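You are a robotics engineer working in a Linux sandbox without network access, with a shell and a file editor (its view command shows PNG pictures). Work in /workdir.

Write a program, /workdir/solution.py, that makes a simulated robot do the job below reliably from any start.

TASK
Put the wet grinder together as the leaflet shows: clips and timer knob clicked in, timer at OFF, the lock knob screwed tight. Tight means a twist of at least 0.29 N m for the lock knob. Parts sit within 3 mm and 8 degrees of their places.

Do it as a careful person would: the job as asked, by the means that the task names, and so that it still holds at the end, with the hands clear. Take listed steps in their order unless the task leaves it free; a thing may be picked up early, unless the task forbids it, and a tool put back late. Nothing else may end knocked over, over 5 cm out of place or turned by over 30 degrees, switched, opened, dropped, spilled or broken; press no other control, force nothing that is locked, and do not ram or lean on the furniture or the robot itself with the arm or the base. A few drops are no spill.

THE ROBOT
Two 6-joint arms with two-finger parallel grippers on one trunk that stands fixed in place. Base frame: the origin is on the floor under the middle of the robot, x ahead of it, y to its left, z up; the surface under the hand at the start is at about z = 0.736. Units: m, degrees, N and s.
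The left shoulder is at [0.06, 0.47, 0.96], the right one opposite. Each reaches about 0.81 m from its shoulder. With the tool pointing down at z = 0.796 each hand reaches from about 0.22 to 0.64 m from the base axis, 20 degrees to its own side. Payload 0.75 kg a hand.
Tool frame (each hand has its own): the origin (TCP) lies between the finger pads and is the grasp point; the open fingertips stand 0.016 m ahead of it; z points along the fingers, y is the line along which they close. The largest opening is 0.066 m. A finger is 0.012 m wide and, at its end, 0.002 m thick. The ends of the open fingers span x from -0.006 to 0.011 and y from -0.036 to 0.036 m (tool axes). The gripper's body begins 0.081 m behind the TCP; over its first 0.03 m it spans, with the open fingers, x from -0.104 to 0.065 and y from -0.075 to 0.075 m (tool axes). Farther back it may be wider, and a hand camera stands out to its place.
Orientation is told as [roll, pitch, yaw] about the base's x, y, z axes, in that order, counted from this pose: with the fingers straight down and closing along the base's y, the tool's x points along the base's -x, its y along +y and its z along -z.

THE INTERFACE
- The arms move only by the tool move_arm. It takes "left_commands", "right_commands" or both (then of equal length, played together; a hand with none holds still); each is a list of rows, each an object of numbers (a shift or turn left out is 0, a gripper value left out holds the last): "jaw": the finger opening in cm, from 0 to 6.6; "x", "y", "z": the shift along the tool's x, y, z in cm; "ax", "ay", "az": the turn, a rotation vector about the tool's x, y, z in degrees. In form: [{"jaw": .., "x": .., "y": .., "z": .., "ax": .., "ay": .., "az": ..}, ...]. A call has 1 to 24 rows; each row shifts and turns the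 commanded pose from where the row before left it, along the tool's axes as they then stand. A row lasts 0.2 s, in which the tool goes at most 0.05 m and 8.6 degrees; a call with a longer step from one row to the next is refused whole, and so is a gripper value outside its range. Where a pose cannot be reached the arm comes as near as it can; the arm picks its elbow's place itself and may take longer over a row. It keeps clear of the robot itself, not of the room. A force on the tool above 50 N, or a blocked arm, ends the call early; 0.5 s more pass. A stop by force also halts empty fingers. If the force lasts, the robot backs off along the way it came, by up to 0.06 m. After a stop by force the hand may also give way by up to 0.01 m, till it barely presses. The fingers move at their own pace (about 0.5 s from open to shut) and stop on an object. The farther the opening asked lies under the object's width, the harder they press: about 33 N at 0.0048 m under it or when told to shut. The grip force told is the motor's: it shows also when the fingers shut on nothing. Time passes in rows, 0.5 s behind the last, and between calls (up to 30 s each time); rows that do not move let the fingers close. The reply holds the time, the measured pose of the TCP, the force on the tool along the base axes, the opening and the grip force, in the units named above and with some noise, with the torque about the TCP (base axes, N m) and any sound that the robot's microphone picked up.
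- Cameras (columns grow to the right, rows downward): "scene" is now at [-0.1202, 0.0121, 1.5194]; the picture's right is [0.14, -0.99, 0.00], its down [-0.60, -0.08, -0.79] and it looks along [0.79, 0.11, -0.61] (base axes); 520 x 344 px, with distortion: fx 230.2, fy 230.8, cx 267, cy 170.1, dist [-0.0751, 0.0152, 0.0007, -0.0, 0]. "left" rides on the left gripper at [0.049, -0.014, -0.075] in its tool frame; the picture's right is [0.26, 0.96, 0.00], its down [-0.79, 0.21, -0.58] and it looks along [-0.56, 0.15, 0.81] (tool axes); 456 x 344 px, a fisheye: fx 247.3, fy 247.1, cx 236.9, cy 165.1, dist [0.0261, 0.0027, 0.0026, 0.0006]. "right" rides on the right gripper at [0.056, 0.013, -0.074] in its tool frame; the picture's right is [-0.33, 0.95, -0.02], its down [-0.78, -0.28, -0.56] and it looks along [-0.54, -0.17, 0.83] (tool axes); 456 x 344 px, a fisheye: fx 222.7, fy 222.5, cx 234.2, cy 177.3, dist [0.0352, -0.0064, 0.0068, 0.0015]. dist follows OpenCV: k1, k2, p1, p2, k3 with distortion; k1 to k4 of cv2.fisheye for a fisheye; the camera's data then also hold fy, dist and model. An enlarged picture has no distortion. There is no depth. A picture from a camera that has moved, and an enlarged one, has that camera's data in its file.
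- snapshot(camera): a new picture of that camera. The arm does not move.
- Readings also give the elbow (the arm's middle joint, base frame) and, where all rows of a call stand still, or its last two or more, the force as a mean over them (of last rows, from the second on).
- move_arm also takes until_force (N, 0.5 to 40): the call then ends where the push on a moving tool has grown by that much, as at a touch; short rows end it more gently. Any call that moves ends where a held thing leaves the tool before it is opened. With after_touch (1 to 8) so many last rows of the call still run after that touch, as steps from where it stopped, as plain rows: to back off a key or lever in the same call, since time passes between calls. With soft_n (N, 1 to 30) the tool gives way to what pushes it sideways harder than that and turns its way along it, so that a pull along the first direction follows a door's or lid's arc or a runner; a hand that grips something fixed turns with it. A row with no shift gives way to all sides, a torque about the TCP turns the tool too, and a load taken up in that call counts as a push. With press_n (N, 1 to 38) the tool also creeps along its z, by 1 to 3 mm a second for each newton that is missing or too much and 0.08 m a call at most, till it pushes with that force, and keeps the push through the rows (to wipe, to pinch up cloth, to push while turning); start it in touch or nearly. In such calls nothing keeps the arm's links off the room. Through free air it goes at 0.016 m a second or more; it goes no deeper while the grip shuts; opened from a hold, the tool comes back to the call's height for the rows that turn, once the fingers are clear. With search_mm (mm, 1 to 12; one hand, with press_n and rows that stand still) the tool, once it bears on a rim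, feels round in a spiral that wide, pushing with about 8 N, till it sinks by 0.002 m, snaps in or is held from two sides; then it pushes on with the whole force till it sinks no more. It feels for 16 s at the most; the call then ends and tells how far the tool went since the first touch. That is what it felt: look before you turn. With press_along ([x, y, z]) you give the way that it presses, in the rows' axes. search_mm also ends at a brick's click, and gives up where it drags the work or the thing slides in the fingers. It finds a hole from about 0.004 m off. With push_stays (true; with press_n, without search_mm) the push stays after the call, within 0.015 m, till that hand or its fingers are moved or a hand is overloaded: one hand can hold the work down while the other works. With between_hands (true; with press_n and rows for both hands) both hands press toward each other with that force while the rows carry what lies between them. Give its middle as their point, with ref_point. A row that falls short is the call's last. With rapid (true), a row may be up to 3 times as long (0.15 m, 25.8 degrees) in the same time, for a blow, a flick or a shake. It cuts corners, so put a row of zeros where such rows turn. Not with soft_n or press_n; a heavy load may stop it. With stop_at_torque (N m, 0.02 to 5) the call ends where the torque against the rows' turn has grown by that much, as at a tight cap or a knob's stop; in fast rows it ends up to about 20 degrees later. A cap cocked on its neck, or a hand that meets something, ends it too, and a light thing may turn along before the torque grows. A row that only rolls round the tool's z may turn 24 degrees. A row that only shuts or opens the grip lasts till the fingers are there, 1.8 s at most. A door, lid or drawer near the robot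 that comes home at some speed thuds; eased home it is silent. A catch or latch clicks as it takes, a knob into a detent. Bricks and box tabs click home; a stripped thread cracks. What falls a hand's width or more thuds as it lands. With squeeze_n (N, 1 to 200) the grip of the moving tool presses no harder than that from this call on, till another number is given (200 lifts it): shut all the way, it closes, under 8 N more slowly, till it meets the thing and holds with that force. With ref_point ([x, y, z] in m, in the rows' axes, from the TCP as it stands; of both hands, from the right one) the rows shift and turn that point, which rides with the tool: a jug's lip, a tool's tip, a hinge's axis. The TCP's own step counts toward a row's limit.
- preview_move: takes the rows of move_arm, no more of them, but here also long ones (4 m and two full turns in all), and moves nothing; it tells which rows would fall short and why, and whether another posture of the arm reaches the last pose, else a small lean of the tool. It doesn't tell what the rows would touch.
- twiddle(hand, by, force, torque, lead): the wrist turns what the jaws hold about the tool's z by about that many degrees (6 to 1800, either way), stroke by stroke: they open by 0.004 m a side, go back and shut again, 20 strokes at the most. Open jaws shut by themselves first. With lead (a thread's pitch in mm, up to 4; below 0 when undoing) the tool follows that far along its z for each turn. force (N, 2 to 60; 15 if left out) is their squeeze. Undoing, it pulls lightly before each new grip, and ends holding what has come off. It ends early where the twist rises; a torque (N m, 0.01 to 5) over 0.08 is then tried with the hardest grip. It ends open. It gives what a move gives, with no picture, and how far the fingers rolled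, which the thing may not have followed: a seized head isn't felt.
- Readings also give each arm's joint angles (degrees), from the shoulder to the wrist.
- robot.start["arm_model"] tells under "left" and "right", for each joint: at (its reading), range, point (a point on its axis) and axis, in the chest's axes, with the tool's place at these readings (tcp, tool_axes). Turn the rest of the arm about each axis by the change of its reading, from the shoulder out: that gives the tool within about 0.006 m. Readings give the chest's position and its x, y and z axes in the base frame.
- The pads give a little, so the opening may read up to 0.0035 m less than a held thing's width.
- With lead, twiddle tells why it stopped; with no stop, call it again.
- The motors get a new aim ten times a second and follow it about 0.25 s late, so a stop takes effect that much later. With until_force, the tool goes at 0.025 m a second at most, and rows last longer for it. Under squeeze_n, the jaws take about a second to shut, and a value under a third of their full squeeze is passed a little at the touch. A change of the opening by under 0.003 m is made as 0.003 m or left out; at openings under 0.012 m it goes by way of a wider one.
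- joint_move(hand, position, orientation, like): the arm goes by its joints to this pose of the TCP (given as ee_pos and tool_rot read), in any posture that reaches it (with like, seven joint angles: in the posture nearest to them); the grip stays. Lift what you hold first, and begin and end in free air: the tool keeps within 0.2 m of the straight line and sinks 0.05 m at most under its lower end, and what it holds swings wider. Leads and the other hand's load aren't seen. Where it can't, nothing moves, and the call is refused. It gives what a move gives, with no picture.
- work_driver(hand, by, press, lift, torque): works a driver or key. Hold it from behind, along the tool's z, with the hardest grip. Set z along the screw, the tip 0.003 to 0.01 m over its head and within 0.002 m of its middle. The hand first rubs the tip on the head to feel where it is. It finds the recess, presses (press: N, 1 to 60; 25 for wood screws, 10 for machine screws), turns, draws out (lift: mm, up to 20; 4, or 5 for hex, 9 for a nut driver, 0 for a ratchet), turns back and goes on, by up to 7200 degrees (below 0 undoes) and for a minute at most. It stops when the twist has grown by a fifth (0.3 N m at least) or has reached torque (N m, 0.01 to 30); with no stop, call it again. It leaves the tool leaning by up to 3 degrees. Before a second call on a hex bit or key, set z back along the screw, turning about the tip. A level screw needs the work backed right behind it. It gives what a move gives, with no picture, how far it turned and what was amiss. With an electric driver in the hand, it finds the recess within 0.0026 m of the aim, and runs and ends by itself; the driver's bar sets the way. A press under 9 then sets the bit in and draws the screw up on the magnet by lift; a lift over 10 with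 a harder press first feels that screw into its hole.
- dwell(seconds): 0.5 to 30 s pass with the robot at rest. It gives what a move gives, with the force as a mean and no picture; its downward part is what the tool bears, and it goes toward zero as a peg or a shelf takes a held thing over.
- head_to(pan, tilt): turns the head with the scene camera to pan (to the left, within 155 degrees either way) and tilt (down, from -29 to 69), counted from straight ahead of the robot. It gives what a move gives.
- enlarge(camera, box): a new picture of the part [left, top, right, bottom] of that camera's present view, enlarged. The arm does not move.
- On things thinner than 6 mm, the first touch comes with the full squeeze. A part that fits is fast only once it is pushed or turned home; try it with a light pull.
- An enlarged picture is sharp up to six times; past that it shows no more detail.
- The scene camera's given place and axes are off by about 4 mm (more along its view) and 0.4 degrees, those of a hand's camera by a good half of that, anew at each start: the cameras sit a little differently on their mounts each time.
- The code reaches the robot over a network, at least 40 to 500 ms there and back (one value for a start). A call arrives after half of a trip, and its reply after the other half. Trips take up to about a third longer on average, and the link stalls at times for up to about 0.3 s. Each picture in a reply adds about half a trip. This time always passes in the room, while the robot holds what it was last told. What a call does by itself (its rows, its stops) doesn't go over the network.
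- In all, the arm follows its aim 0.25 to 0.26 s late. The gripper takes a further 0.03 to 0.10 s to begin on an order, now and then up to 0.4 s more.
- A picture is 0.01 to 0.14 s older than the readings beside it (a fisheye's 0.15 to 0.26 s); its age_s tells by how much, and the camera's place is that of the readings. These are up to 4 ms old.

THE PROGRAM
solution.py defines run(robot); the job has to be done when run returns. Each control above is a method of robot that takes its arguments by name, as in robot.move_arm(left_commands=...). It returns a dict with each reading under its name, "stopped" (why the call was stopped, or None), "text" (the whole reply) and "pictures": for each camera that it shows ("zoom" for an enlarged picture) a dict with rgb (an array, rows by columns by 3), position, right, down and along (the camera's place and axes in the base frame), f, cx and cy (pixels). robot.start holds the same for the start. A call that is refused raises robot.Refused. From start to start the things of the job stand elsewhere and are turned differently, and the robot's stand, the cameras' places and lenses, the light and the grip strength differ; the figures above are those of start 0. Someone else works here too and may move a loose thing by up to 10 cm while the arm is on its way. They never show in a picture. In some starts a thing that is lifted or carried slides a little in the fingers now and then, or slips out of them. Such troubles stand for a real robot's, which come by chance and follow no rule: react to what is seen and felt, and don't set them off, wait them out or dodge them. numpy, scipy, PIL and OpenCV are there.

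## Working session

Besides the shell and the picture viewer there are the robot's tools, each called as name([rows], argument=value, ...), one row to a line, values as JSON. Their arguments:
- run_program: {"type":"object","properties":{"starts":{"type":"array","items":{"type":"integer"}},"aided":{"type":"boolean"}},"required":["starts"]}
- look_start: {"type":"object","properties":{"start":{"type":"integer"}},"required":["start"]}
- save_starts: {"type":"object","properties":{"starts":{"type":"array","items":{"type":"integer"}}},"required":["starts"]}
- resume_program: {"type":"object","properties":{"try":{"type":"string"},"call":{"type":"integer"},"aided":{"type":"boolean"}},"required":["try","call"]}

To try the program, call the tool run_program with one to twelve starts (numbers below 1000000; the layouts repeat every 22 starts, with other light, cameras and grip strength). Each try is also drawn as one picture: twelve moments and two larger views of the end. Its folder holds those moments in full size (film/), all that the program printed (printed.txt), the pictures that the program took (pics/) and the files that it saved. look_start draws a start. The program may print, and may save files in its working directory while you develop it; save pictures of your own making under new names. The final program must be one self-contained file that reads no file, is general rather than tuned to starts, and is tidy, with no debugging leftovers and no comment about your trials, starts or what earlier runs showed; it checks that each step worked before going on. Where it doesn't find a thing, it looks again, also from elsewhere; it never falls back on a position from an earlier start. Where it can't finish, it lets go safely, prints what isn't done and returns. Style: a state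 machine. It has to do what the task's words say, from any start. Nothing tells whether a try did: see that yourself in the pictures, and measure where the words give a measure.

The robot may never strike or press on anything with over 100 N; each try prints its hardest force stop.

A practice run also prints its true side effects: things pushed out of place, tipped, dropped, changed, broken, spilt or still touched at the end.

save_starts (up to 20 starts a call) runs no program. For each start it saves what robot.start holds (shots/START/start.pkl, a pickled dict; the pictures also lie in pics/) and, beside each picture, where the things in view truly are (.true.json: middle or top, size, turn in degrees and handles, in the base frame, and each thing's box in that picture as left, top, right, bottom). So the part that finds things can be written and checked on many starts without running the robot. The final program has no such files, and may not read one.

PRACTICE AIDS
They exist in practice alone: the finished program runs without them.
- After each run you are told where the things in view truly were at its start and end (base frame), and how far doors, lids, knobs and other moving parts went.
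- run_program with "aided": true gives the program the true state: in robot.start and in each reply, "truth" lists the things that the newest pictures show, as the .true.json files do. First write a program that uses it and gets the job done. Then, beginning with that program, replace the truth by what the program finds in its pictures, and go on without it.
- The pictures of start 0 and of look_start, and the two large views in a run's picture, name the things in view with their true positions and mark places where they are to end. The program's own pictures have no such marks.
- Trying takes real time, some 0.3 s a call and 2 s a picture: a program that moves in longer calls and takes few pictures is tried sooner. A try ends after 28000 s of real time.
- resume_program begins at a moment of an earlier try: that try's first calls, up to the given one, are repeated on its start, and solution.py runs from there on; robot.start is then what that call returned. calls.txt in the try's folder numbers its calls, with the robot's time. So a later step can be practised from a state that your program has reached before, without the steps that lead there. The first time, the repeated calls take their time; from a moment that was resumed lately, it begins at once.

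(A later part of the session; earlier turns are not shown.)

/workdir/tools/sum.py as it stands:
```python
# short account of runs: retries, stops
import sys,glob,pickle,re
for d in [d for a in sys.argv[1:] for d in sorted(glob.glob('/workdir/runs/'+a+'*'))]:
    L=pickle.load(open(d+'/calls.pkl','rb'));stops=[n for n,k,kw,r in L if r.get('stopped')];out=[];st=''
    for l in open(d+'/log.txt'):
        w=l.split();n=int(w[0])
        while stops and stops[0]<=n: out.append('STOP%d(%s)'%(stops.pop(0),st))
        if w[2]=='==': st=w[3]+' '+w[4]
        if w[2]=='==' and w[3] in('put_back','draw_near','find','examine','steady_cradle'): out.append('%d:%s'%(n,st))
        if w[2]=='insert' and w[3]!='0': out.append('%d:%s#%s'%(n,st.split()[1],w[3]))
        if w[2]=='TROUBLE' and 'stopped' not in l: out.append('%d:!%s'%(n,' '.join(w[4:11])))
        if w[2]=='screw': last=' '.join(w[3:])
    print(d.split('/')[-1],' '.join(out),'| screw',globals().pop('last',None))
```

run_program(starts=[82,83,84,85,87,95])

```text
start 82: the program ran to its end; ended at 1226 s after 611 calls; force stops 2, the hardest at 56 N; side effects: none; picture: runs/073_start82/film.png
truly, at the start (base frame, m): grinder motor base middle [0.517, 0.03, 0.849], turned -86.0 degrees; drive coupling middle [0.397, -0.179, 0.753], turned -62.0 degrees; grinder drum middle [0.397, 0.355, 0.793], turned -160.0 degrees; seal collar middle [0.409, -0.234, 0.752], turned 6.0 degrees; roller cradle middle [0.705, -0.191, 0.78], turned 99.0 degrees; roller stone middle [0.565, -0.171, 0.776], turned 96.0 degrees; batter wiper middle [0.694, -0.313, 0.769], turned 58.0 degrees; roller stone middle [0.572, -0.255, 0.776], turned 108.0 degrees; batter wiper middle [0.579, -0.383, 0.769],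 turned -116.0 degrees; pressure sleeve middle [0.552, 0.448, 0.757], turned -176.0 degrees; thrust washer middle [0.454, -0.215, 0.751], turned -102.0 degrees; drum cover middle [0.715, 0.321, 0.76], turned -64.0 degrees; axle clip middle [0.462, -0.163, 0.759], turned 101.0 degrees; axle clip middle [0.508, -0.267, 0.752], turned -59.0 degrees; lock knob middle [0.415, -0.395, 0.761], turned -67.0 degrees; timer knob middle [0.486, -0.309, 0.759], turned 82.0 degrees
truly, at the end (base frame, m): grinder motor base middle [0.427, 0.013, 0.849], turned -91.0 degrees; grinder drum middle [0.449, 0.013, 0.879], turned -157.0 degrees; seal collar middle [0.449, 0.013, 0.888], turned 39.0 degrees; roller cradle middle [0.449, 0.013, 0.888], turned -91.0 degrees; roller stone middle [0.447, -0.035, 0.876], turned -92.0 degrees; batter wiper middle [0.384, 0.014, 0.885], turned 90.0 degrees; roller stone middle [0.45, 0.057, 0.876], turned -91.0 degrees; batter wiper middle [0.513, 0.011, 0.884], turned -90.0 degrees; pressure sleeve middle [0.449, 0.013, 0.931], turned 112.0 degrees; thrust washer middle [0.448, 0.013, 0.945], turned -58.0 degrees; drum cover middle [0.45, 0.012, 0.931], turned -131.0 degrees; axle clip middle [0.447, -0.063, 0.895], turned -91.0 degrees; axle clip middle [0.45, 0.088, 0.895], turned -91.0 degrees; lock knob middle [0.449, 0.013, 0.964], turned 70.0 degrees; timer knob middle [0.322, -0.05, 0.836], turned -92.0 degrees
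the right arm was stopped: stopped in row 13 (right hand): the force on the tool passed its limit at 50 N (the readings are from after the stop); the commanded pose is now the measured one
the left arm was stopped: stopped in row 2 (left hand): the force on the tool passed its limit at 56 N (the readings are from after the stop); the commanded pose is now the measured one
the cover is not where it was
The grinder is put together.
left: []

start 83: the program ran to its end; ended at 1161 s after 580 calls; force stops 0; side effects: none; picture: runs/073_start83/film.png
truly, at the start (base frame, m): grinder motor base middle [0.476, 0.031, 0.846], turned -82.0 degrees; drive coupling middle [0.385, -0.209, 0.755], turned -7.0 degrees; grinder drum middle [0.383, 0.328, 0.794], turned -155.0 degrees; seal collar middle [0.387, -0.145, 0.754], turned 165.0 degrees; roller cradle middle [0.656, -0.254, 0.781], turned 152.0 degrees; roller stone middle [0.473, -0.155, 0.776], turned 58.0 degrees; batter wiper middle [0.662, -0.358, 0.77], turned 81.0 degrees; roller stone middle [0.543, -0.298, 0.777], turned -92.0 degrees; batter wiper middle [0.508, -0.351, 0.77], turned 48.0 degrees; pressure sleeve middle [0.558, 0.398, 0.76], turned 101.0 degrees; thrust washer middle [0.361, -0.324, 0.754], turned 85.0 degrees; drum cover middle [0.675, 0.312, 0.762], turned 62.0 degrees; axle clip middle [0.479, -0.212, 0.754], turned -53.0 degrees; axle clip middle [0.469, -0.281, 0.754], turned -151.0 degrees; lock knob middle [0.325, -0.36, 0.753], turned -45.0 degrees; timer knob middle [0.452, -0.318, 0.761], turned 86.0 degrees
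truly, at the end (base frame, m): grinder motor base middle [0.396, 0.009, 0.846], turned -84.0 degrees; grinder drum middle [0.416, 0.011, 0.875], turned -175.0 degrees; seal collar middle [0.416, 0.011, 0.884], turned 138.0 degrees; roller cradle middle [0.416, 0.011, 0.883], turned -87.0 degrees; roller stone middle [0.413, 0.055, 0.872], turned 93.0 degrees; batter wiper middle [0.355, 0.007, 0.88], turned 94.0 degrees; roller stone middle [0.418, -0.032, 0.872], turned -87.0 degrees; batter wiper middle [0.477, 0.014, 0.88], turned -86.0 degrees; pressure sleeve middle [0.417, 0.011, 0.924], turned 47.0 degrees; thrust washer middle [0.416, 0.012, 0.938], turned -30.0 degrees; drum cover middle [0.416, 0.011, 0.925], turned 28.0 degrees; axle clip middle [0.412, 0.083, 0.89], turned -87.0 degrees; axle clip middle [0.42, -0.061, 0.89], turned 92.0 degrees; lock knob middle [0.416, 0.011, 0.956], turned -89.0 degrees; timer knob middle [0.305, -0.064, 0.834], turned -83.0 degrees
the lock knob does not find the thread
The grinder is put together.
left: []

start 84: the program ran to its end; ended at 716 s after 563 calls; force stops 5, the hardest at 53 N; side effects: wg drum is still touched; picture: runs/073_start84/film.png
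truly, at the start (base frame, m): grinder motor base middle [0.554, -0.011, 0.86], turned -105.0 degrees; drive coupling middle [0.382, -0.214, 0.766], turned -161.0 degrees; grinder drum middle [0.476, 0.286, 0.806], turned -35.0 degrees; seal collar middle [0.316, -0.256, 0.755], turned -128.0 degrees; roller cradle middle [0.608, -0.27, 0.792], turned 73.0 degrees; roller stone middle [0.508, -0.219, 0.788], turned 86.0 degrees; batter wiper middle [0.642, -0.418, 0.781], turned -69.0 degrees; roller stone middle [0.501, -0.314, 0.788], turned 86.0 degrees; batter wiper middle [0.497, -0.401, 0.781], turned 47.0 degrees; thrust washer middle [0.37, -0.298, 0.764], turned -117.0 degrees; drum cover middle [0.759, 0.243, 0.773], turned -173.0 degrees; axle clip middle [0.444, -0.214, 0.772], turned 116.0 degrees; axle clip middle [0.446, -0.263, 0.772], turned 25.0 degrees; lock knob middle [0.284, -0.374, 0.764], turned 177.0 degrees; timer knob middle [0.411, -0.361, 0.772], turned 165.0 degrees; parts board middle [0.503, -0.309, 0.757], turned -94.0 degrees
truly, at the end (base frame, m): grinder motor base middle [0.419, -0.015, 0.86], turned -107.0 degrees; drive coupling middle [0.439, -0.022, 0.839], turned 131.0 degrees; grinder drum middle [0.277, -0.295, 0.8], turned -90.0 degrees; roller cradle middle [0.608, -0.271, 0.792], turned 73.0 degrees; roller stone middle [0.51, -0.219, 0.788], turned 86.0 degrees; batter wiper middle [0.643, -0.419, 0.781], turned -69.0 degrees; roller stone middle [0.503, -0.318, 0.788], turned 89.0 degrees; batter wiper middle [0.498, -0.403, 0.781], turned 47.0 degrees; pressure sleeve middle [0.596, 0.388, 0.77], turned 99.0 degrees; thrust washer middle [0.292, -0.432, 0.754], turned -93.0 degrees; drum cover middle [0.759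, 0.243, 0.773], turned -173.0 degrees; axle clip middle [0.428, -0.224, 0.773], turned 114.0 degrees; axle clip middle [0.466, -0.223, 0.765], turned -8.0 degrees; lock knob middle [0.257, -0.41, 0.764], turned -136.0 degrees; timer knob middle [0.413, -0.371, 0.772], turned 166.0 degrees; parts board middle [0.504, -0.31, 0.757], turned -94.0 degrees
the drum is not to be seen
the drum lies another way
the right arm was stopped: stopped in row 9 (right hand): the held thing left the tool; the commanded pose is now the measured one
the drum has slipped out of the fingers
the drum lies another way
the right arm was stopped: stopped in row 9 (right hand): the held thing left the tool; the commanded pose is now the measured one
the drum has slipped out of the fingers
the drum is not to be seen
the drum is not to be seen
the drum is not to be seen
the drum lies another way
Not put on: drum, collar, cradle, stone, stone, clip, clip, wiper, wiper, sleeve, washer, lock knob, cover, timer knob
left: ['drum']

start 85: the program ran to its end; ended at 298 s after 162 calls; force stops 8, the hardest at 50 N; side effects: none; picture: runs/073_start85/film.png
truly, at the start (base frame, m): grinder motor base middle [0.506, -0.103, 0.853], turned -87.0 degrees; drive coupling middle [0.364, -0.299, 0.758], turned 175.0 degrees; grinder drum middle [0.359, 0.182, 0.796], turned -161.0 degrees; seal collar middle [0.374, -0.379, 0.757], turned -159.0 degrees; roller cradle middle [0.634, -0.344, 0.785], turned -111.0 degrees; roller stone middle [0.516, -0.313, 0.781], turned 95.0 degrees; batter wiper middle [0.678, -0.485, 0.774], turned 170.0 degrees; roller stone middle [0.525, -0.407, 0.781], turned 99.0 degrees; batter wiper middle [0.547, -0.522, 0.774], turned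 178.0 degrees; pressure sleeve middle [0.523, 0.247, 0.761], turned -136.0 degrees; thrust washer middle [0.39, -0.476, 0.756], turned 140.0 degrees; drum cover middle [0.699, 0.192, 0.764], turned 58.0 degrees; axle clip middle [0.436, -0.302, 0.757], turned 173.0 degrees; axle clip middle [0.421, -0.338, 0.757], turned -38.0 degrees; lock knob middle [0.405, -0.542, 0.766], turned -99.0 degrees; timer knob middle [0.445, -0.475, 0.764], turned 1.0 degrees
truly, at the end (base frame, m): grinder motor base middle [0.373, -0.091, 0.853], turned -85.0 degrees; drive coupling middle [0.395, -0.089, 0.832], turned 127.0 degrees; grinder drum middle [0.358, 0.181, 0.796], turned -167.0 degrees; seal collar middle [0.374, -0.379, 0.757], turned -159.0 degrees; roller cradle middle [0.634, -0.344, 0.785], turned -111.0 degrees; roller stone middle [0.516, -0.313, 0.781], turned 95.0 degrees; batter wiper middle [0.678, -0.485, 0.774], turned 170.0 degrees; roller stone middle [0.525, -0.407, 0.781], turned 99.0 degrees; batter wiper middle [0.547, -0.522, 0.774], turned 178.0 degrees; pressure sleeve middle [0.523, 0.247, 0.761], turned -136.0 degrees; thrust washer middle [0.39, -0.476, 0.756], turned 140.0 degrees; drum cover middle [0.699, 0.192, 0.764], turned 58.0 degrees; axle clip middle [0.436, -0.302, 0.757], turned 174.0 degrees; axle clip middle [0.421, -0.338, 0.757], turned -38.0 degrees; lock knob middle [0.405, -0.542, 0.766], turned -99.0 degrees; timer knob middle [0.445, -0.475, 0.764], turned 1.0 degrees
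the base is not where it was
the fingers did not get hold of the drum
the fingers did not get hold of the drum
the fingers did not get hold of the drum
the right arm was stopped: stopped in row 6 (right hand): the force on the tool passed its limit at 50 N (the readings are from after the stop); the commanded pose is now the measured one
the right arm was stopped: stopped in row 3 (right hand): the force on the tool passed its limit at 50 N (the readings are from after the stop); the commanded pose is now the measured one
the right arm was stopped: stopped in row 6 (right hand): the force on the tool passed its limit at 50 N (the readings are from after the stop); the commanded pose is now the measured one
the right arm was stopped: stopped in row 5 (right hand): the arm was blocked; the commanded pose is now the measured one
the right arm was stopped: stopped in row 7 (right hand): the force on the tool passed its limit at 50 N (the readings are from after the stop); the commanded pose is now the measured one
the right arm was stopped: stopped in row 6 (right hand): the arm was blocked; the commanded pose is now the measured one
the right arm was stopped: stopped in row 4 (right hand): the force on the tool passed its limit at 50 N (the readings are from after the stop); the commanded pose is now the measured one
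the right arm was stopped: stopped in row 8 (right hand): the force on the tool passed its limit at 50 N (the readings are from after the stop); the commanded pose is now the measured one
the right arm was stopped: stopped in row 4 (right hand): the force on the tool passed its limit at 50 N (the readings are from after the stop); the commanded pose is now the measured one
Not put on: drum, collar, cradle, stone, stone, clip, clip, wiper, wiper, sleeve, washer, lock knob, cover, timer knob
left: ['drum']

start 87: the program ran to its end; ended at 1008 s after 508 calls; force stops 0; side effects: none; picture: runs/073_start87/film.png
truly, at the start (base frame, m): grinder motor base middle [0.439, -0.055, 0.845], turned -90.0 degrees; drive coupling middle [0.299, -0.282, 0.751], turned 119.0 degrees; grinder drum middle [0.286, 0.204, 0.789], turned 153.0 degrees; seal collar middle [0.311, -0.358, 0.75], turned 112.0 degrees; roller cradle middle [0.568, -0.281, 0.777], turned -86.0 degrees; roller stone middle [0.388, -0.238, 0.773], turned -126.0 degrees; batter wiper middle [0.562, -0.419, 0.766], turned -69.0 degrees; roller stone middle [0.463, -0.369, 0.773], turned -80.0 degrees; batter wiper middle [0.485, -0.425, 0.766], turned 108.0 degrees; pressure sleeve middle [0.403, 0.32, 0.753], turned 170.0 degrees; thrust washer middle [0.324, -0.399, 0.749], turned -126.0 degrees; drum cover middle [0.609, 0.245, 0.756], turned -103.0 degrees; axle clip middle [0.354, -0.345, 0.75], turned 35.0 degrees; axle clip middle [0.404, -0.368, 0.75], turned 142.0 degrees; lock knob middle [0.349, -0.467, 0.759], turned 106.0 degrees; timer knob middle [0.375, -0.407, 0.757], turned -56.0 degrees
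truly, at the end (base frame, m): grinder motor base middle [0.362, -0.041, 0.845], turned -88.0 degrees; grinder drum middle [0.384, -0.04, 0.875], turned -164.0 degrees; roller cradle middle [0.383, -0.04, 0.884], turned -88.0 degrees; roller stone middle [0.381, 0.007, 0.872], turned 93.0 degrees; batter wiper middle [0.319, -0.043, 0.881], turned 93.0 degrees; roller stone middle [0.385, -0.086, 0.872], turned -87.0 degrees; batter wiper middle [0.447, -0.037, 0.881], turned -88.0 degrees; pressure sleeve middle [0.383, -0.04, 0.926], turned -167.0 degrees; thrust washer middle [0.383, -0.04, 0.94], turned -25.0 degrees; drum cover middle [0.384, -0.04, 0.927], turned -137.0 degrees; axle clip middle [0.38, 0.035, 0.891], turned -85.0 degrees; axle clip middle [0.386, -0.115, 0.891], turned 96.0 degrees; lock knob middle [0.383, -0.04, 0.959], turned -139.0 degrees; timer knob middle [0.262, -0.11, 0.832], turned -88.0 degrees; parts board middle [0.462, -0.363, 0.741], turned -84.0 degrees; parts board middle [0.427, 0.24, 0.739], turned -83.0 degrees
The grinder is put together.
left: []

start 95: the program ran to its end; ended at 1246 s after 604 calls; force stops 0; side effects: none; picture: runs/073_start95/film.png
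truly, at the start (base frame, m): grinder motor base middle [0.574, 0.039, 0.842], turned 86.0 degrees; drive coupling middle [0.418, -0.191, 0.752], turned 61.0 degrees; grinder drum middle [0.397, 0.275, 0.79], turned 10.0 degrees; seal collar middle [0.416, -0.269, 0.751], turned 128.0 degrees; roller cradle middle [0.681, -0.268, 0.777], turned -81.0 degrees; roller stone middle [0.569, -0.224, 0.774], turned 89.0 degrees; batter wiper middle [0.676, -0.412, 0.767], turned 173.0 degrees; roller stone middle [0.555, -0.31, 0.773], turned 82.0 degrees; batter wiper middle [0.481, -0.332, 0.767], turned 49.0 degrees; pressure sleeve middle [0.529, 0.416, 0.756], turned -174.0 degrees; thrust washer middle [0.389, -0.3, 0.751], turned -71.0 degrees; drum cover middle [0.629, 0.339, 0.759], turned -143.0 degrees; axle clip middle [0.485, -0.211, 0.758], turned 34.0 degrees; axle clip middle [0.454, -0.224, 0.751], turned 52.0 degrees; lock knob middle [0.401, -0.381, 0.76], turned 76.0 degrees; timer knob middle [0.447, -0.352, 0.758], turned -13.0 degrees
truly, at the end (base frame, m): grinder motor base middle [0.428, -0.016, 0.842], turned 97.0 degrees; grinder drum middle [0.407, -0.018, 0.87], turned -14.0 degrees; roller cradle middle [0.408, -0.019, 0.878], turned -84.0 degrees; roller stone middle [0.403, 0.025, 0.867], turned 96.0 degrees; batter wiper middle [0.467, -0.012, 0.875], turned -85.0 degrees; roller stone middle [0.413, -0.06, 0.867], turned 97.0 degrees; batter wiper middle [0.348, -0.025, 0.875], turned 96.0 degrees; pressure sleeve middle [0.408, -0.019, 0.918], turned 115.0 degrees; thrust washer middle [0.408, -0.019, 0.931], turned -96.0 degrees; drum cover middle [0.408, -0.018, 0.918], turned 171.0 degrees; axle clip middle [0.416, -0.089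, 0.884], turned 100.0 degrees; axle clip middle [0.4, 0.051, 0.884], turned -83.0 degrees; lock knob middle [0.408, -0.019, 0.949], turned -25.0 degrees; timer knob middle [0.515, 0.057, 0.83], turned 99.0 degrees; parts board middle [0.522, 0.323, 0.742], turned -76.0 degrees
the drum does not go into its place
the drum does not go into its place
the drum does not go into its place
the drum does not go into its place
the drum does not go into its place
the drum does not go into its place
The grinder is put together.
left: []
```

```bash
cd /workdir; python tools/sum.py 073 | cut -c1-420; awk '$1>=40 && $1<=215' runs/073_start84/log.txt | grep -v "  look" | cut -c1-140 | head -70
```

```text
073_start82 STOP176(carry stone) STOP538(release cover) 544:put_back cover 554:!cover is not where it was 559:find cover | screw -75.0 0.54 0.29 23.4 -0.124
073_start83 122:find cradle 410:!lock knob does not find the thread | screw -75.0 1.0 0.375 28.6 -0.27
073_start84 STOP45(pull_base coupling) STOP49(pull_base coupling) STOP53(pull_base coupling) STOP142(insert drum) STOP145(insert drum) 145:drum#1 STOP148(insert drum) 148:drum#2 154:find drum 215:!drum is not to be seen 219:find drum 272:!drum lies another way STOP285(carry drum) 285:!drum has slipped out of the fingers 290:find drum 331:!drum lies another way STOP344(carry drum) 344:!drum has slipped out of the fing
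073_start85 33:!base is not where it was 83:!fingers did not get hold of the 97:!fingers did not get hold of the 111:!fingers did not get hold of the STOP125(pick drum) STOP128(carry drum) 129:draw_near drum STOP131(draw_near drum) STOP134(carry drum) 135:draw_near drum STOP137(draw_near drum) STOP140(carry drum) 141:put_back drum STOP143(put_back drum) 144:put_back drum STOP146(put_back drum) 147:put_back drum STOP1
073_start87  | screw -75.0 0.62 0.11 23.4 -0.809
073_start95 102:drum#1 104:drum#2 105:!drum does not go into its place 112:drum#1 114:drum#2 115:!drum does not go into its place 123:drum#1 125:drum#2 126:!drum does not go into its place 133:drum#1 135:drum#2 136:!drum does not go into its place 144:drum#1 146:drum#2 147:!drum does not go into its place 155:drum#1 157:drum#2 158:!drum does not go into its place 159:put_back drum 189:drum#1 | screw -40.0 0.49 0.22 3
41 71s pulled right [-40.6, 6.0, 0.0] [-29.9, -0.5, 0.0] [-6.0, 5.3, 0.0] -16.9
42 76s force [36.8, 0.6, -2.7] [36.2, 50.8, 59.5, 42.6, 57.7, -89.7]
44 77s pulled right [-54.4, 7.4, 0.0] [-42.3, 1.1, 0.0] [-6.0, 6.0, 0.0] -17.3
45 81s the right arm was stopped: stopped in row 16 (right hand): the force on the tool
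45 81s force [-18.9, -12.2, -2.6] [37.2, 50.5, 59.5, 41.2, 63.6, -94.4]
48 83s pulled right [-65.9, 14.1, 0.0] [-27.2, -0.1, 0.0] [-6.0, 6.0, 0.0] -17.5
49 87s the right arm was stopped: stopped in row 15 (right hand): the force on the tool
49 87s force [-21.4, -15.0, -0.7] [38.1, 50.2, 59.3, 39.7, 66.6, -97.7]
52 89s pulled right [-45.0, 15.0, 0.0] [-15.1, -0.7, 0.0] [-6.0, 6.0, 0.0] -17.6
53 93s the right arm was stopped: stopped in row 12 (right hand): the arm was blocked; 
53 93s force [-18.7, -13.6, -2.4] [38.6, 50.0, 59.1, 38.3, 67.2, -99.0]
56 95s pulled right [-30.0, 15.0, 0.0] [-4.1, 0.2, 0.0] [-6.0, 6.0, 0.0] -17.6
57 98s force [48.7, 3.8, -7.9] [39.1, 50.2, 58.5, 37.4, 67.8, -100.7]
59 99s pulled right [-26.1, 13.0, 0.0] [-3.4, 0.8, -0.0] [-6.0, 6.0, 0.0] -17.7
62 103s == pull_base coupling cpu 25 mem 485
68 113s at grip [0.9, -0.5, 1.0]
69 114s width 11.5 11.4
70 117s force [17.1, -17.8, -3.9] [49.6, 34.3, 86.8, 8.1, 23.3, -21.2]
72 118s pulled right [-19.5, 15.6, 0.0] [-0.231, 0.029, 0.0] [-6.0, 5.5, 0.0] -18.3
73 120s force [18.8, -20.5, -4.2] [50.5, 34.3, 86.7, 1.8, 22.9, -12.0]
75 122s pulled right [-17.8, 17.8, 0.0] [0.292, 0.156, -0.0] [-6.0, 6.0, 0.0] -18.0
78 125s == pull_base coupling cpu 27 mem 485
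84 132s at grip [0.0, 0.8, 2.4]
85 133s width 11.5 11.4
86 136s force [20.4, -9.9, -3.6] [48.5, 34.2, 86.9, 18.2, 24.7, -36.6]
88 137s pulled right [-21.4, 12.9, 0.0] [-5.5, 1.2, 0.0] [-5.6, 4.1, 0.0] -18.3
89 140s force [29.1, -12.5, -7.4] [48.4, 34.3, 86.9, 19.9, 24.7, -39.5]
91 142s pulled right [-20.0, 15.0, 0.0] [-1.4, 1.2, -0.0] [-6.0, 6.0, 0.0] -18.2
94 145s == pull_base coupling cpu 29 mem 485
94 145s == choose coupling cpu 29 mem 485
94 145s plan coupling right 1.3 34.8 False 0.0
94 145s == pick coupling cpu 30 mem 485
99 154s at grip [0.9, -0.1, -0.7]
100 155s width 51.8 52.2
101 156s == carry coupling cpu 31 mem 485
102 162s == align coupling cpu 31 mem 485
103 162s align [2.3, -1.4, -0.8, 0.1, 0.2, 0.1] [-0.055, 0.177, 0.312, 0.108, -0.104, -0.005]
106 165s == insert coupling cpu 31 mem 485
107 168s insert 0 [-0.8, 0.8, -4.5] [4.6, 4.6, 7.2]
108 170s insert 0 [-0.6, 0.7, -3.1] [5.0, 6.7, 7.7]
109 173s insert 0 [-0.3, 1.4, -0.9] [6.5, 7.4, 6.2]
109 173s == release coupling cpu 31 mem 485
113 176s seated coupling True [-0.356, 0.129, -0.147, -0.325, 0.023, -0.4]
113 176s == choose coupling cpu 31 mem 485
113 176s == tick_off coupling cpu 31 mem 485
113 176s == choose drum cpu 32 mem 485
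113 176s plan drum left 3.7 32.4 False 0.0
113 176s == pick drum cpu 32 mem 485
124 195s at grip [1.0, -0.2, 1.6]
125 196s width 23.0 24.3
126 199s == carry drum cpu 32 mem 485
131 225s == align drum cpu 33 mem 485
133 225s align [-1.9, -0.7, 23.8, 0.6, -0.5, -0.4] [0.4, 0.5, 1.6, -0.6, 1.4, -1.2]
136 230s align [0.5, 2.2, -5.1, 0.4, 0.3, 0.1] [0.2, 0.5, 1.8, -0.7, 1.4, -1.4]
139 238s == insert drum cpu 34 mem 485
140 241s insert 0 [-0.3, -0.0, -4.9] [1.9, -5.7, 0.3]
141 243s insert 0 [3.6, -3.1, 9.6] [11.3, -17.0, 15.5]
142 247s the left arm was stopped: stopped in row 16 (left hand): the force on the tool p
142 247s insert 0 [10.2, -11.0, 81.5] [-1.0, 1.3, 0.2]
145 255s the left arm was stopped: stopped in row 16 (left hand): the force on the tool p
145 255s insert 1 [7.0, -9.9, 80.9] [-5.6, 5.8, -3.4]
148 263s the left arm was stopped: stopped in row 16 (left hand): the force on the tool p
148 263s insert 2 [5.8, -7.6, 79.7] [-3.3, 2.3, -1.0]
148 263s == release drum cpu 34 mem 485
154 269s seated drum False [-1.9, -5.8, 1.5, -5.7, -21.5, -0.4]
154 269s == choose drum cpu 36 mem 485
154 269s == find drum cpu 36 mem 485
160 279s in seat drum 0.041 0.425 0.553
167 286s in seat drum 0.078 0.38 0.646
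175 296s in seat drum 0.232 0.376 0.195
```

```bash
cd /workdir && cat src/60_planner.py
```

```text
# ---------------------------------------------------------------- planning holds and ways

PICK_GAP, RELEASE_GAP = 14 * MM, 7 * MM  # how much wider than a part the fingers open
HOVER = 35 * MM
ANY = (-np.inf, np.inf)
LEDGE = [pose(R=rot_z(a * DEG)) @ place(-133, 0, BASE_TOP + 27.9) for a in (-24, -12, 0, 12)]  # for a stone, beside the drum


def distances(points, obstacles, limit):
    low, high = (f(points.reshape(-1, 3), axis=0) for f in (np.min, np.max))
    near = [body for body in obstacles
            if np.linalg.norm(body.middle - np.clip(body.middle, low, high)) < 1.1 * body.shape.reach + limit]
    return np.min([np.full(points.shape[:-1], limit)] + [body.distance(points, limit) for body in near], axis=0)


def strain(arm, poses, care, shoulder=ANY):
    """How awkward hand poses are for an arm whose shoulder should stay in a range; infinite where it does not reach them.

    The more care a heavy load or a fine fit needs, the more a stretched elbow counts.
    """
    q = arm.joints(poses)
    _, _, elbow, roll, pitch, spin = np.moveaxis(np.abs(q) / DEG, -1, 0)
    cost = ((0.12 + care) * (np.maximum(56 - elbow, 0) / 10) ** 2 + (np.maximum(47 - elbow, 0) / 9) ** 2
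            + 0.2 * (roll / 70) ** 2 + 0.2 * (np.maximum(28 - pitch, 0) / 8) ** 2 + 0.25 * (spin / 140) ** 4)
    cost = cost + np.minimum(0.6 * np.abs(q[..., 1] - np.clip(q[..., 1], *shoulder)) / DEG, 5)
    return np.where(leeway(q) > 1.5 * DEG, cost, np.inf)


def crowding(arm, T, opening, obstacles, most=5 * MM, every=1):
    """How tight it is around the hand in a pose; infinite where it does not fit."""
    points, need = (values[::every] for values in arm.cloud(min(opening, WIDEST)))
    gaps = distances(apply(T, points), obstacles, 2 * most)
    for shaft in [apply(inverse(T), body.point(SHAFT)) for body in obstacles if body.name == "base"]:
        gaps, need = np.r_[gaps, arm.palm.shape.distance(shaft).min() - 3 * MM], np.r_[need, most]
    room = min((gaps / np.minimum(need, most)).min(), gaps.min() / MM)
    return 1.5 * (2 - room) ** 3 + 100 * max(0.7 - room, 0) ** 2 if gaps.min() > -0.5 * most else np.inf


def stop_short(arm, T, opening, obstacles, slack, berth=5 * MM, every=1):
    """The cost of the lack of room around a pose, and how far over it, up to a slack, the hand best stops."""
    best = (np.inf, 0.0)
    for height in np.arange(slack, -MM, -5 * MM):
        cost = crowding(arm, shifted(T, height * UP), opening, obstacles, berth, every)
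        best = min(best, (cost + 400 * height, height))
        if cost >= best[0]:
            break
    return best


class Options:
    """The poses in which a hand can hold a part that stands somewhere, by hold and by like turn of the part.

    Each of the helps is a cost, a spin of the cradle and a motion that brings the hand where the arm reaches better.
    """
    slack = 0.0  # how much higher the hand may stay where room is short

    def __init__(self, arm, part, where, grips, widths, extra, rise, obstacles, helps=(), shoulder=ANY):
        care = part.mass
        if part.name == "clip" and np.allclose(where, part.seat.world):
            care, where, obstacles = 1.0, part.goal, [body for body in obstacles if body.name != "stone"]
        self.arm, self.widths, self.obstacles, self.berth = arm, widths, obstacles, part.kind.berth
        self.poses = (where @ part.sized(part.kind.alike))[None] @ grips[:, None]
        slant = self.poses[..., 2, 1]
        self.cost = np.where((self.poses[..., 2, 2] < 0.05) & (np.abs(slant) < 0.6), extra[:, None] + (slant / 0.3) ** 2, np.inf)
        fair = np.isfinite(self.cost)
        helps = [(0, 0, np.eye(4)), *helps]
        costs = [cost + sum(strain(arm, pose(z * UP) @ motion @ self.poses[fair], care, shoulder) for z in (0, rise))
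                 for cost, _, motion in helps]
        self.spins = np.zeros(fair.shape)
        self.spins[fair] = np.array([spin for _, spin, _ in helps])[np.argmin(costs, axis=0)]
        self.cost[fair] += np.min(costs, axis=0)
        self.crowding, self.checks = np.zeros(fair.shape), np.zeros(fair.shape, int)

    def spin(self, hold):
        return self.spins[hold, self.cost[hold].argmin()]

    def best(self, hold=None):
        """The cost, the hold and the pose of the best option; the room is checked only as far as is needed."""
        while True:
            h = self.cost.min(1).argmin() if hold is None else hold
            index = h, self.cost[h].argmin()
            if self.checks[index] == 2 or np.isinf(self.cost[index]):
                return self.cost[index], h, self.poses[index]
            every = 1 if self.checks[index] else 11
            cost = stop_short(self.arm, self.poses[index], self.widths[h], self.obstacles, self.slack, self.berth, every)[0]
            self.cost[index] += cost - self.crowding[index]
            self.crowding[index], self.checks[index] = cost, self.checks[index] + 1

    def favour(self, other, weight):
        """Prefers, for each hold, the poses in which the wrist stands as in the other's best."""
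        best = other.poses[range(len(other.cost)), other.cost.argmin(1)]
        self.cost += weight * ((self.arm.joints(self.poses) - self.arm.joints(best[:, None]))[..., [3, 5]] ** 2).sum(-1)

    def shun(self, hands):
        """Makes the poses dearer in which the hand is turned as in one of these."""
        for hand in hands:
            self.cost += 2 * ((self.poses[..., :3, :3] * hand[:3, :3]).sum((-1, -2)) > 1 + 2 * np.cos(20 * DEG))

    def by_hold(self):
        return np.array([self.best(h)[0] for h in range(len(self.cost))])


class Plan:
    """Which arm takes a part in which hold, where it sets it down on the way, and how far the cradle is spun for it."""

    def __init__(self, cost, arm, part, hold, hand, stopover=None, spin=0.0):
        self.cost, self.arm, self.part, self.stopover, self.spin = cost, arm, part, stopover, spin
        self.width = part.kind.holds[hold].width * part.scale
        self.seat, self.hand, self.grip = part.seat, hand, inverse(part.world) @ hand

    def over(self, height):
        """The hand's pose at a height over its hold on the part as that now stands."""
        return self.arm.above(self.part.world @ self.grip, height)

    def turned(self, angle):
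        """The same plan with the hand farther round the part's axis."""
        plan = copy.copy(self)
        plan.grip = pose(R=rot_z(angle)) @ self.grip
        plan.hand = self.part.world @ plan.grip
        return plan


class Planner:
    def __init__(self, scene):
        self.scene = scene
        self.uneven = []  # places on the boards where nothing should be set down
        self.failed = []  # plans that did not work out
        self.fouling = {}  # by arm and kind: how near the hand comes to the part itself in each hold

    def rise(self, part):
        """How high over its seat a part is free to move sideways."""
        bottom = apply(part.seat.world, part.cloud())[:, 2].min()
        rim = self.scene.drum.point(self.scene.drum.shape.top * UP)[2] if "cradle" in (part.name, part.kind.on) else 0
        return max(part.entry, rim - bottom) + 10 * MM

    def options(self, arm, part, where, gap, rise, extra, helps=(), shoulder=ANY):
        grips = self.grips(part, part.kind.holds)
        widths = [hold.width * part.scale + gap for hold in part.kind.holds]
        if (arm, part.kind) not in self.fouling:
            self.fouling[arm, part.kind] = np.array([crowding(arm, part.world @ T, width - gap + PICK_GAP, [part], 2.5 * MM)
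                                                     for T, width in zip(grips, widths)])
        return Options(arm, part, where, grips, widths, extra + self.fouling[arm, part.kind], rise,
                       self.scene.obstacles(part), helps, shoulder)

    @staticmethod
    def shoulder_ranges(arm, part, point):
        """The shoulder's angles for taking a part at a point and for setting it down. It may not lift a stone far out."""
        if part.name != "stone":
            return ANY, ANY
        angle = np.clip(arm.joints(tool_pose(point, heading_of(point - arm.root[:3, 3]), 22 * DEG))[1], 28 * DEG, 47 * DEG)
        return (-np.inf, angle), (angle, np.inf)

    @staticmethod
    def grips(part, holds):
        grips = part.sized([hold.T for hold in holds])
        grips[:, :3, 3] += (part.scale - 1) * grips[:, :3, :3] @ FINGERTIP
        return grips

    def spins(self, part):
        angles = np.arange(-180, 180, 15) * DEG if part.kind.on == "cradle" else []
        return [(1 + 0.5 * abs(angle), angle, about(self.scene.base.at, rot_z(angle))) for angle in angles]

    def plan(self, part):
        """The easiest way to bring a part to its seat."""
        arms, own = self.scene.arms, np.array([hold.cost for hold in part.kind.holds])
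        take, seat, lower, plans = {}, {}, {}, []
        for arm in arms:
            higher, lower[arm] = self.shoulder_ranges(arm, part, part.at)
            take[arm] = self.options(arm, part, part.world, PICK_GAP, HOVER, 0 * own, [(3, 0, arm.leaning(part.at, 12 * DEG))], higher)
            take[arm].shun([plan.hand for plan in self.failed if plan.arm is arm and plan.part is part])
            options = self.options(arm, part, part.seat.world, RELEASE_GAP, part.entry + 7 * MM, own, self.spins(part), lower[arm])
            options.slack = part.kind.slack
            seat[arm] = options.by_hold()
            take[arm].favour(options, 0.4 * (part.mass > HEAVY))
            costs = take[arm].by_hold() + seat[arm]
            h = costs.argmin()
            plans.append(Plan(costs[h], arm, part, *take[arm].best(h)[1:], spin=options.spin(h)))
        best, detour = min(plans, key=lambda plan: plan.cost), 5.0
        if best.cost > detour + min(costs.min() for costs in seat.values()):
            legs = []
            for where in self.stopovers(part):
                down = [self.options(arm, part, where, RELEASE_GAP, HOVER, take[arm].cost.min(1) + detour, (), lower[arm])
                        for arm in arms if np.isfinite(take[arm].cost).any()]
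                up = [self.options(arm, part, where, PICK_GAP, HOVER, seat[arm], (), self.shoulder_ranges(arm, part, where[:3, 3])[0])
                      for arm in arms if np.isfinite(seat[arm]).any()]
                legs += [(a.cost.min() + b.cost.min(), a, b, where) for a in down for b in up
                         if a.cost.min() + b.cost.min() < best.cost]
            for bound, down, up, where in sorted(legs, key=lambda leg: leg[0]):
                if bound > best.cost - 0.5:
                    break
                if down.cost.min() + up.best()[0] < best.cost and down.best()[0] + up.best()[0] < best.cost:
                    best = Plan(down.best()[0] + up.best()[0], down.arm, part, *take[down.arm].best(down.best()[1])[1:], where)
        return best

    def stopovers(self, part):
        """Free places on the boards, the base and the fitted cover where a part can lie for a new hold."""
        scene, base = self.scene, self.scene.base
        radius = np.linalg.norm(part.shape.half[:2])
        top = base.shape.solids[0].corners
        middle, half = (top.max(0) + top.min(0)) / 2, np.ptp(top, axis=0) / 2 - radius - 6 * MM
        rim = [middle + half * (x, y, 0) for s in (-1, 1) for t in np.linspace(-0.85, 0.85, 7) for x, y in ((s, t), (t, s))]
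        rim += list(0.06 * Round.spokes(1, 0.7))
        spots = scene.ground(np.vstack([base.point(rim), GRID[::3, ::3].reshape(-1, 3)]), part)
        foot = radius * (0.65 if part.name == "stone" else 1) + 4 * MM
        around = scene.ground(spots[:, None] + foot * Round.spokes(1, 0.7), part, -3 * MM)
        free = distances(spots + 8 * MM * UP, scene.known(part, base), 0.1) > radius + 8 * MM
        free &= (np.ptp(around[..., 2], axis=1) < MM) & (spots[:, 2] > scene.table.at[2] + MM)
        for point in self.uneven + [base.at, scene.drum.at]:
            free &= np.linalg.norm((spots - point)[:, :2], axis=1) > radius + 0.07
        free &= np.linalg.norm(spots - base.point(MM * np.array(STUB)), axis=1) > radius + 8 * MM
        free |= (around[..., 2] > base.point(0.17 * UP)[2]).all(1)
        far = np.max([np.linalg.norm((spots - arm.root[:3, 3])[:, :2], axis=1) for arm in scene.arms], axis=0)
        on_base = np.arange(len(spots)) < len(rim)
        chosen, free = list(np.flatnonzero(free & on_base)), free & ~on_base
        for _ in range(16):
            if free.any():
                chosen.append(np.where(free, far, np.inf).argmin())
                free &= np.linalg.norm(spots - spots[chosen[-1]], axis=1) > 0.03
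        rest = part.kind.rests[1 if part.name == "clip" else 0]
        ledge = [T for T in base.world @ base.sized(LEDGE) if distances(T[:3, 3], scene.known(part, base, scene.drum), 0.1) > radius]
        return ledge * (part.name == "stone") + [part.resting(spots[k], rot_z(yaw * DEG) @ rest)
                                                 for k in chosen for yaw in np.arange(0, part.kind.period(rest), 20)]

    def settings(self, arm, where, rise):
        """The options for setting down the held part as it now lies in the hand."""
        return Options(arm, arm.held, where, arm.hand.seen_from(arm.held)[None], [arm.width + RELEASE_GAP], np.zeros(1),
                       rise, self.scene.obstacles(arm.held), [(4, 0, arm.leaning(where[:3, 3], 4 * DEG))],
                       (arm.q[1], np.inf) if arm.spent else ANY)

    def placing(self, arm, where, rise, like=None):
        """The best pose of the hand, or the one like a given pose, for setting down the held part at a place, if there is one."""
        options = self.settings(arm, where, rise)
        options.slack = arm.held.kind.slack
        if like is not None:
            likeness = (options.poses[..., :3, :3] * like[:3, :3]).sum((-1, -2))
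            options.cost[likeness < likeness.max()] = np.inf
        cost, _, T = options.best()
        return T if cost < np.inf else None

    def resting_place(self, arm):
        """The free place where the held part is most easily set down, if there is one."""
        places = [(self.settings(arm, where, HOVER), where) for where in self.stopovers(arm.held)]
        best = (np.inf, None)
        for options, where in sorted(places, key=lambda place: place[0].cost.min()):
            if options.cost.min() < best[0] and options.best()[0] < best[0]:
                best = (options.best()[0], where)
        return best[1]

    def pressing(self, part, busy):
        """The plan for pressing on a part with the shut fingertips."""
        presses, plans = CLIP_PRESSES if part.name == "clip" else KNOB_PRESSES, []
        helps = [(0.4 * cost, spin, motion) for cost, spin, motion in self.spins(part) if not self.scene.helper]
        for arm in (arm for arm in self.scene.arms if arm is not self.scene.helper):
            extra = np.array([press.cost for press in presses]) + 0.5 * (arm is not busy)
            options = Options(arm, part, part.world, self.grips(part, presses), 0 * extra, extra, 10 * MM,
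                              self.scene.obstacles(part), helps)
            cost, h, T = options.best()
            plans.append(Plan(cost, arm, part, 0, T, spin=options.spin(h)))
        return self.cheapest(plans, f"no hand can press the {part.name}")

    def steadying(self, arm, stone):
        """The pose in which shut fingertips rest on a stone's outer end, leaning away from the other hand."""
        outward = unit((stone.at - self.scene.cradle.at) * FLAT)
        R = rotation(25 * DEG * np.cross(UP, outward)) @ rot_z(heading_of(outward) - arm.sign * np.pi / 2) @ FINGERS_DOWN
        return pose(stone.at + stone.scale * (14 * outward + 28 * UP) * MM - R @ FINGERTIP, R)

    @staticmethod
    def cheapest(plans, complaint):
        best = min(plans, key=lambda plan: plan.cost)
        if np.isinf(best.cost):
            raise Trouble(complaint)
        return best

    # drawing things nearer

    def base_shift(self, worth):
        """The straight shift that brings the base nearest to the arms, clear of all else, if it gains enough reach."""
        scene, base = self.scene, self.scene.base
        foot = base.shape.solids[1]
        outline = foot.surface(0.02)
        outline = outline[(outline[:, 2] < 2 * MM) & (foot.distance(outline + 0.02 * UP) > -MM)]
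        outline = base.point(np.vstack([outline + z * UP for z in (-0.04, 0.005, 0.015, 0.04)]))
        shifts = np.array([(x, y, 0) for x in np.arange(0, -0.2, -0.005) for y in np.arange(-0.08, 0.081, 0.005)])
        length, moved = np.linalg.norm(shifts, axis=1), outline + shifts[:, None]
        overhang = (np.polyval(scene.front, moved[..., 1]) - moved[..., 0]).max(1)
        left, right = (np.linalg.norm((base.at + shifts - arm.root[:3, 3])[:, :2], axis=1) for arm in scene.arms)
        cost = (np.maximum(right, 0.53) + 1.5 * np.maximum(right, 0.6) + 0.4 * np.maximum(left, 0.53)
                + np.maximum(left, 0.6) + 3 * np.maximum(left, 0.62) + 0.1 * length + 1.2 * np.maximum(overhang, 0))
        free = (overhang < 40 * MM) & (moved[..., 0].min(1) > 0.21) & (cost < cost[length.argmin()] - worth) & (length > 12 * MM)
        needs = [(other, other.distance(outline, (3 if other in scene.boards else 8) * MM).min() - MM)
                 for other in scene.boards + scene.known(base)]
        for shift in shifts[free][np.argsort(cost[free])]:
            if all(other.distance(outline + share * shift, 8 * MM).min() > need
                   for share in np.linspace(1, 0, 12) for other, need in needs):
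                return shift
        return None

    def pulling(self, shift, busy):
        """The plan for taking the base by its shaft so as to shift it, if an arm reaches."""
        base, plans = self.scene.base, []
        for arm in self.scene.arms:
            own = np.array([hold.cost for hold in base.kind.holds]) + 0.3 * (arm is not busy)
            options = self.options(arm, base, base.world, 2 * PICK_GAP, HOVER, own)
            options.cost += 4 * (1 - (options.poses[..., :3, 1] @ unit(shift)) ** 2)
            options.cost += 2 * (arm.joints(options.poses)[..., 5] / (100 * DEG)) ** 4
            cost, h, T = options.best()
            plans += [Plan(cost, arm, base, h, T)] * int(cost < np.inf)
        return min(plans, key=lambda plan: plan.cost, default=None)

    @staticmethod
    def towing(arm, step):
        """Postures that draw the fingertips along a step.

        The hand swings round them, so that waist and wrist do the work and shoulder and elbow stand still.
        """
        T, shoulder, postures = arm.hand.world, arm.shoulder.at * FLAT, []
        tip, wrist = apply(T, np.array([FINGERTIP, -WRIST * UP])) * FLAT
        reach, hand = np.linalg.norm(wrist - shoulder), np.linalg.norm(wrist - tip)
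        side = np.sign(np.cross(shoulder - tip, wrist - tip)[2])
        for share in eased(int(np.linalg.norm(step) / (4 * MM)) + 3):
            inward = shoulder - tip - share * step
            cos = (inward @ inward + hand ** 2 - reach ** 2) / (2 * np.linalg.norm(inward) * hand)
            turn = heading_of(inward) + side * np.arccos(np.clip(cos, -1, 1)) - heading_of(wrist - tip)
            q = arm.joints(shifted(about(tip, rot_z(turn)) @ T, share * step))
            if not -0.35 < cos < 1 or leeway(q) < 0:
                break
            postures.append(np.r_[q[0], arm.q[1:3], q[3:]])
        return np.array(postures)

    def skimming(self, arm):
        """Postures in which the elbow raises the held part a little, it is towed nearer as far as there is room, and set down."""
        part, obstacles, bend = arm.held, self.scene.obstacles(arm.held), np.eye(6)[2] * DEG
        points = np.vstack([apply(part.seen_from(arm.hand), part.cloud()), arm.cloud(arm.width)[0][::3]])

        def room(q):
            return distances(apply(arm.pose_at(q), points), obstacles, 10 * MM).min()

        way = [arm.q - bend, arm.q - 2.5 * bend]
        for q in self.towing(arm, 0.1 * unit((arm.shoulder.at - part.at) * FLAT)):
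            if room(q - 2.5 * bend) < 5 * MM:
                break
            way.append(q - 2.5 * bend)
        while room(way[-1]) > 0 and leeway(way[-1]) > -3 * DEG:
            way.append(way[-1] + 0.4 * bend)
        return np.array(way)

    # turning things on the shaft

    @staticmethod
    def arc(arm, T, hub, angle):
        """How a hand that holds something as in T best turns it about the vertical: a cost, where it starts, how far it gets."""
        step = np.copysign(5 * DEG, angle)
        ring = np.array([about(hub, rot_z(k * step)) for k in range(144)]) @ T
        costs = strain(arm, ring, 0)
        costs[1:][np.abs(np.diff(arm.joints(ring), axis=0)).max(1) > 15 * DEG] = np.inf
        for count in range(min(int(angle / step) + 1, 60), 0, -1):
            worst = np.lib.stride_tricks.sliding_window_view(costs, count + 1).max(1)
            if worst.min() < 0.75:
                return worst.min(), ring[worst.argmin()], step * min(angle / step, count)
        return np.inf, T, 0.0

    def stroke(self, part, angle, busy):
        """The plan for taking a part that sits on the shaft so as to turn it by as much of an angle as can be."""
        plans = []
        for arm in self.scene.arms:
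            options = self.options(arm, part, part.world, PICK_GAP, 0, np.array([hold.cost for hold in part.kind.holds]))
            for h in np.unique(options.poses[:, 0, 2, 0].round(1), return_index=True)[1]:
                cost, T, spin = self.arc(arm, options.poses[h, 0], part.at, angle)
                cost += part.kind.holds[h].cost + 0.5 * (arm is not busy) + 2 * abs(angle) / max(abs(spin), DEG)
                cost += crowding(arm, T, options.widths[h], self.scene.obstacles()) + strain(arm, shifted(T, HOVER * UP), 0)
                plans.append(Plan(cost, arm, part, h, T, spin=spin))
        return self.cheapest(plans, f"no hand can turn the {part.name}")

    # ways through free air

    @staticmethod
    def ladder(arm, q, ceiling):
        """Postures that raise the hand step by step, drawing it in where the arm does not reach."""
        rungs, T = [q], arm.pose_at(q)
        while T[2, 3] < ceiling:
            T = arm.above(T, 15 * MM)
            for _ in range(12):
                q = arm.joints(T)
                if q[4] >= min(18 * DEG, rungs[0][4]) and abs(q[3] - rungs[-1][3]) < 15 * DEG:
                    break
                T = pose(T[:3, 3], arm.pose_at(np.r_[q[:3], rungs[-1][3:]])[:3, :3])
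            if leeway(q) < -2 * DEG:
                break
            rungs.append(q)
        return np.array(rungs)

    @staticmethod
    def paced(corners, pace):
        """Postures, one for each row, along a line of postures, with a rest at its peak for the shoulder to get there."""
        corners = np.vstack([np.linspace(a, b, int(np.abs(b - a).max() / 0.1) + 2)[:-1]
                             for a, b in zip(corners, corners[1:])] + [corners[-1:]])
        poses = [forward(q)[0] for q in corners]
        steps = np.array([difference(b, a) for a, b in zip(poses, poses[1:])])
        rows = np.max([np.linalg.norm(steps[:, :3], axis=1) / 0.042, np.linalg.norm(steps[:, 3:], axis=1) / (7.8 * DEG),
                       np.abs(np.diff(corners, axis=0)).max(1) / (14 * DEG)], axis=0) / pace
        way = np.r_[0, np.cumsum(rows + 1e-6)]
        peak = (corners[:, 1] + corners[:, 2] / 2).argmin()
        stations = np.sort(np.r_[eased(int(way[-1]) + 3) * way[-1], [way[peak]] * 4 * int(0.01 < way[peak] < way[-1] - 0.01)])
        return np.array([np.interp(stations, way, joint) for joint in corners.T]).T

    def route(self, arm, goal, jaw, lift):
        """Postures that raise the hand by at least the lift and lead it, with what it holds, over everything to a pose."""
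        widths = np.linspace(arm.width, min(jaw, WIDEST), int(abs(jaw - arm.width) / 0.025 + 1.8))
        points, obstacles = np.vstack([arm.cloud(width)[0][::3] for width in widths]), self.scene.obstacles(arm.held)
        if arm.held:
            points = np.vstack([points, apply(arm.held.seen_from(arm.hand), arm.held.cloud())])
        if leeway(arm.joints(goal)) < -2 * DEG:
            raise Trouble(f"the {arm.side} arm does not reach that far")
        ladders = [self.ladder(arm, q, self.scene.table.at[2] + 0.36) for q in (arm.q, arm.joints(goal))]
        heights = [np.array([arm.pose_at(q)[2, 3] for q in ladder]) for ladder in ladders]
        best = (-np.inf, 0, 0)
        for level in np.arange(min(h[0] for h in heights), max(h[-1] for h in heights) + 0.02, 0.02):
            i, j = (min((h < max(level, h[0] + least)).sum(), len(h) - 1) for h, least in zip(heights, (lift, 0)))
            corners = self.crossing(arm, ladders[0][i], ladders[1][j])
            way = np.vstack([np.linspace(a, b, int(np.abs((b - a) * [3, 3, 2, 1, 1, 0.5]).max() / 0.1) + 2)
                             for a, b in zip(corners, corners[1:])])
            need = (30 if len(corners) > 2 and arm.load < LIGHT else 17 + 1.5 * arm.load) * MM  # a quick, stretched arm sinks
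            room = min(distances(apply(arm.pose_at(self.levelled(arm, q, goal)), points), obstacles, need).min() for q in way)
            best = max(best, (room - need - 0.01 * level, i, j))
            if room >= min(need, 0.1 * np.abs(corners[-1] - corners[0]).max() - 2 * MM):
                break
        _, i, j = best
        corners = np.vstack([ladders[0][:i], self.crossing(arm, ladders[0][i], ladders[1][j]), ladders[1][:j][::-1]])
        return np.array([self.levelled(arm, q, goal) for q in self.paced(corners, 0.55 if arm.load > LIGHT else 1.0)])

    @staticmethod
    def crossing(arm, a, b):
        """The corners of the way between two postures.

        Where it is stretched, the arm first goes up in shoulder and elbow, then down in both.
        """
        if min(a[2], b[2]) > arm.stretched - 3 * DEG * (arm.load < LIGHT):
            return np.array([a, b])
        foot = a + (b - a) * np.clip((a[2] - arm.stretched) / (a[2] - b[2] + 1e-9), 0, 1)
        start, end = (foot, b) if b[2] < a[2] else (a, foot)
        top = (end if b[2] < a[2] else start).copy()
        top[1:3] = np.minimum(start, end)[1:3] - 0.6 * DEG * (arm.load > LIGHT and not arm.spent)
        top[4] = min(top[4] + ((end if b[2] < a[2] else start) - top).sum(), HIGHEST[4])
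        return np.array([a, start, top, end, b])

    @staticmethod
    def levelled(arm, q, goal):
        """The posture with the wrist set so that the hand leans as much as at its goal and a heavy load stays level."""
        if arm.load < HEAVY:
            return q
        T = arm.pose_at(q)
        upright = rotation(np.cross(T[:3, :3] @ goal[2, :3], UP))
        return np.r_[q[:3], arm.joints(about(apply(T, -WRIST * UP), upright) @ T)[3:]]
```

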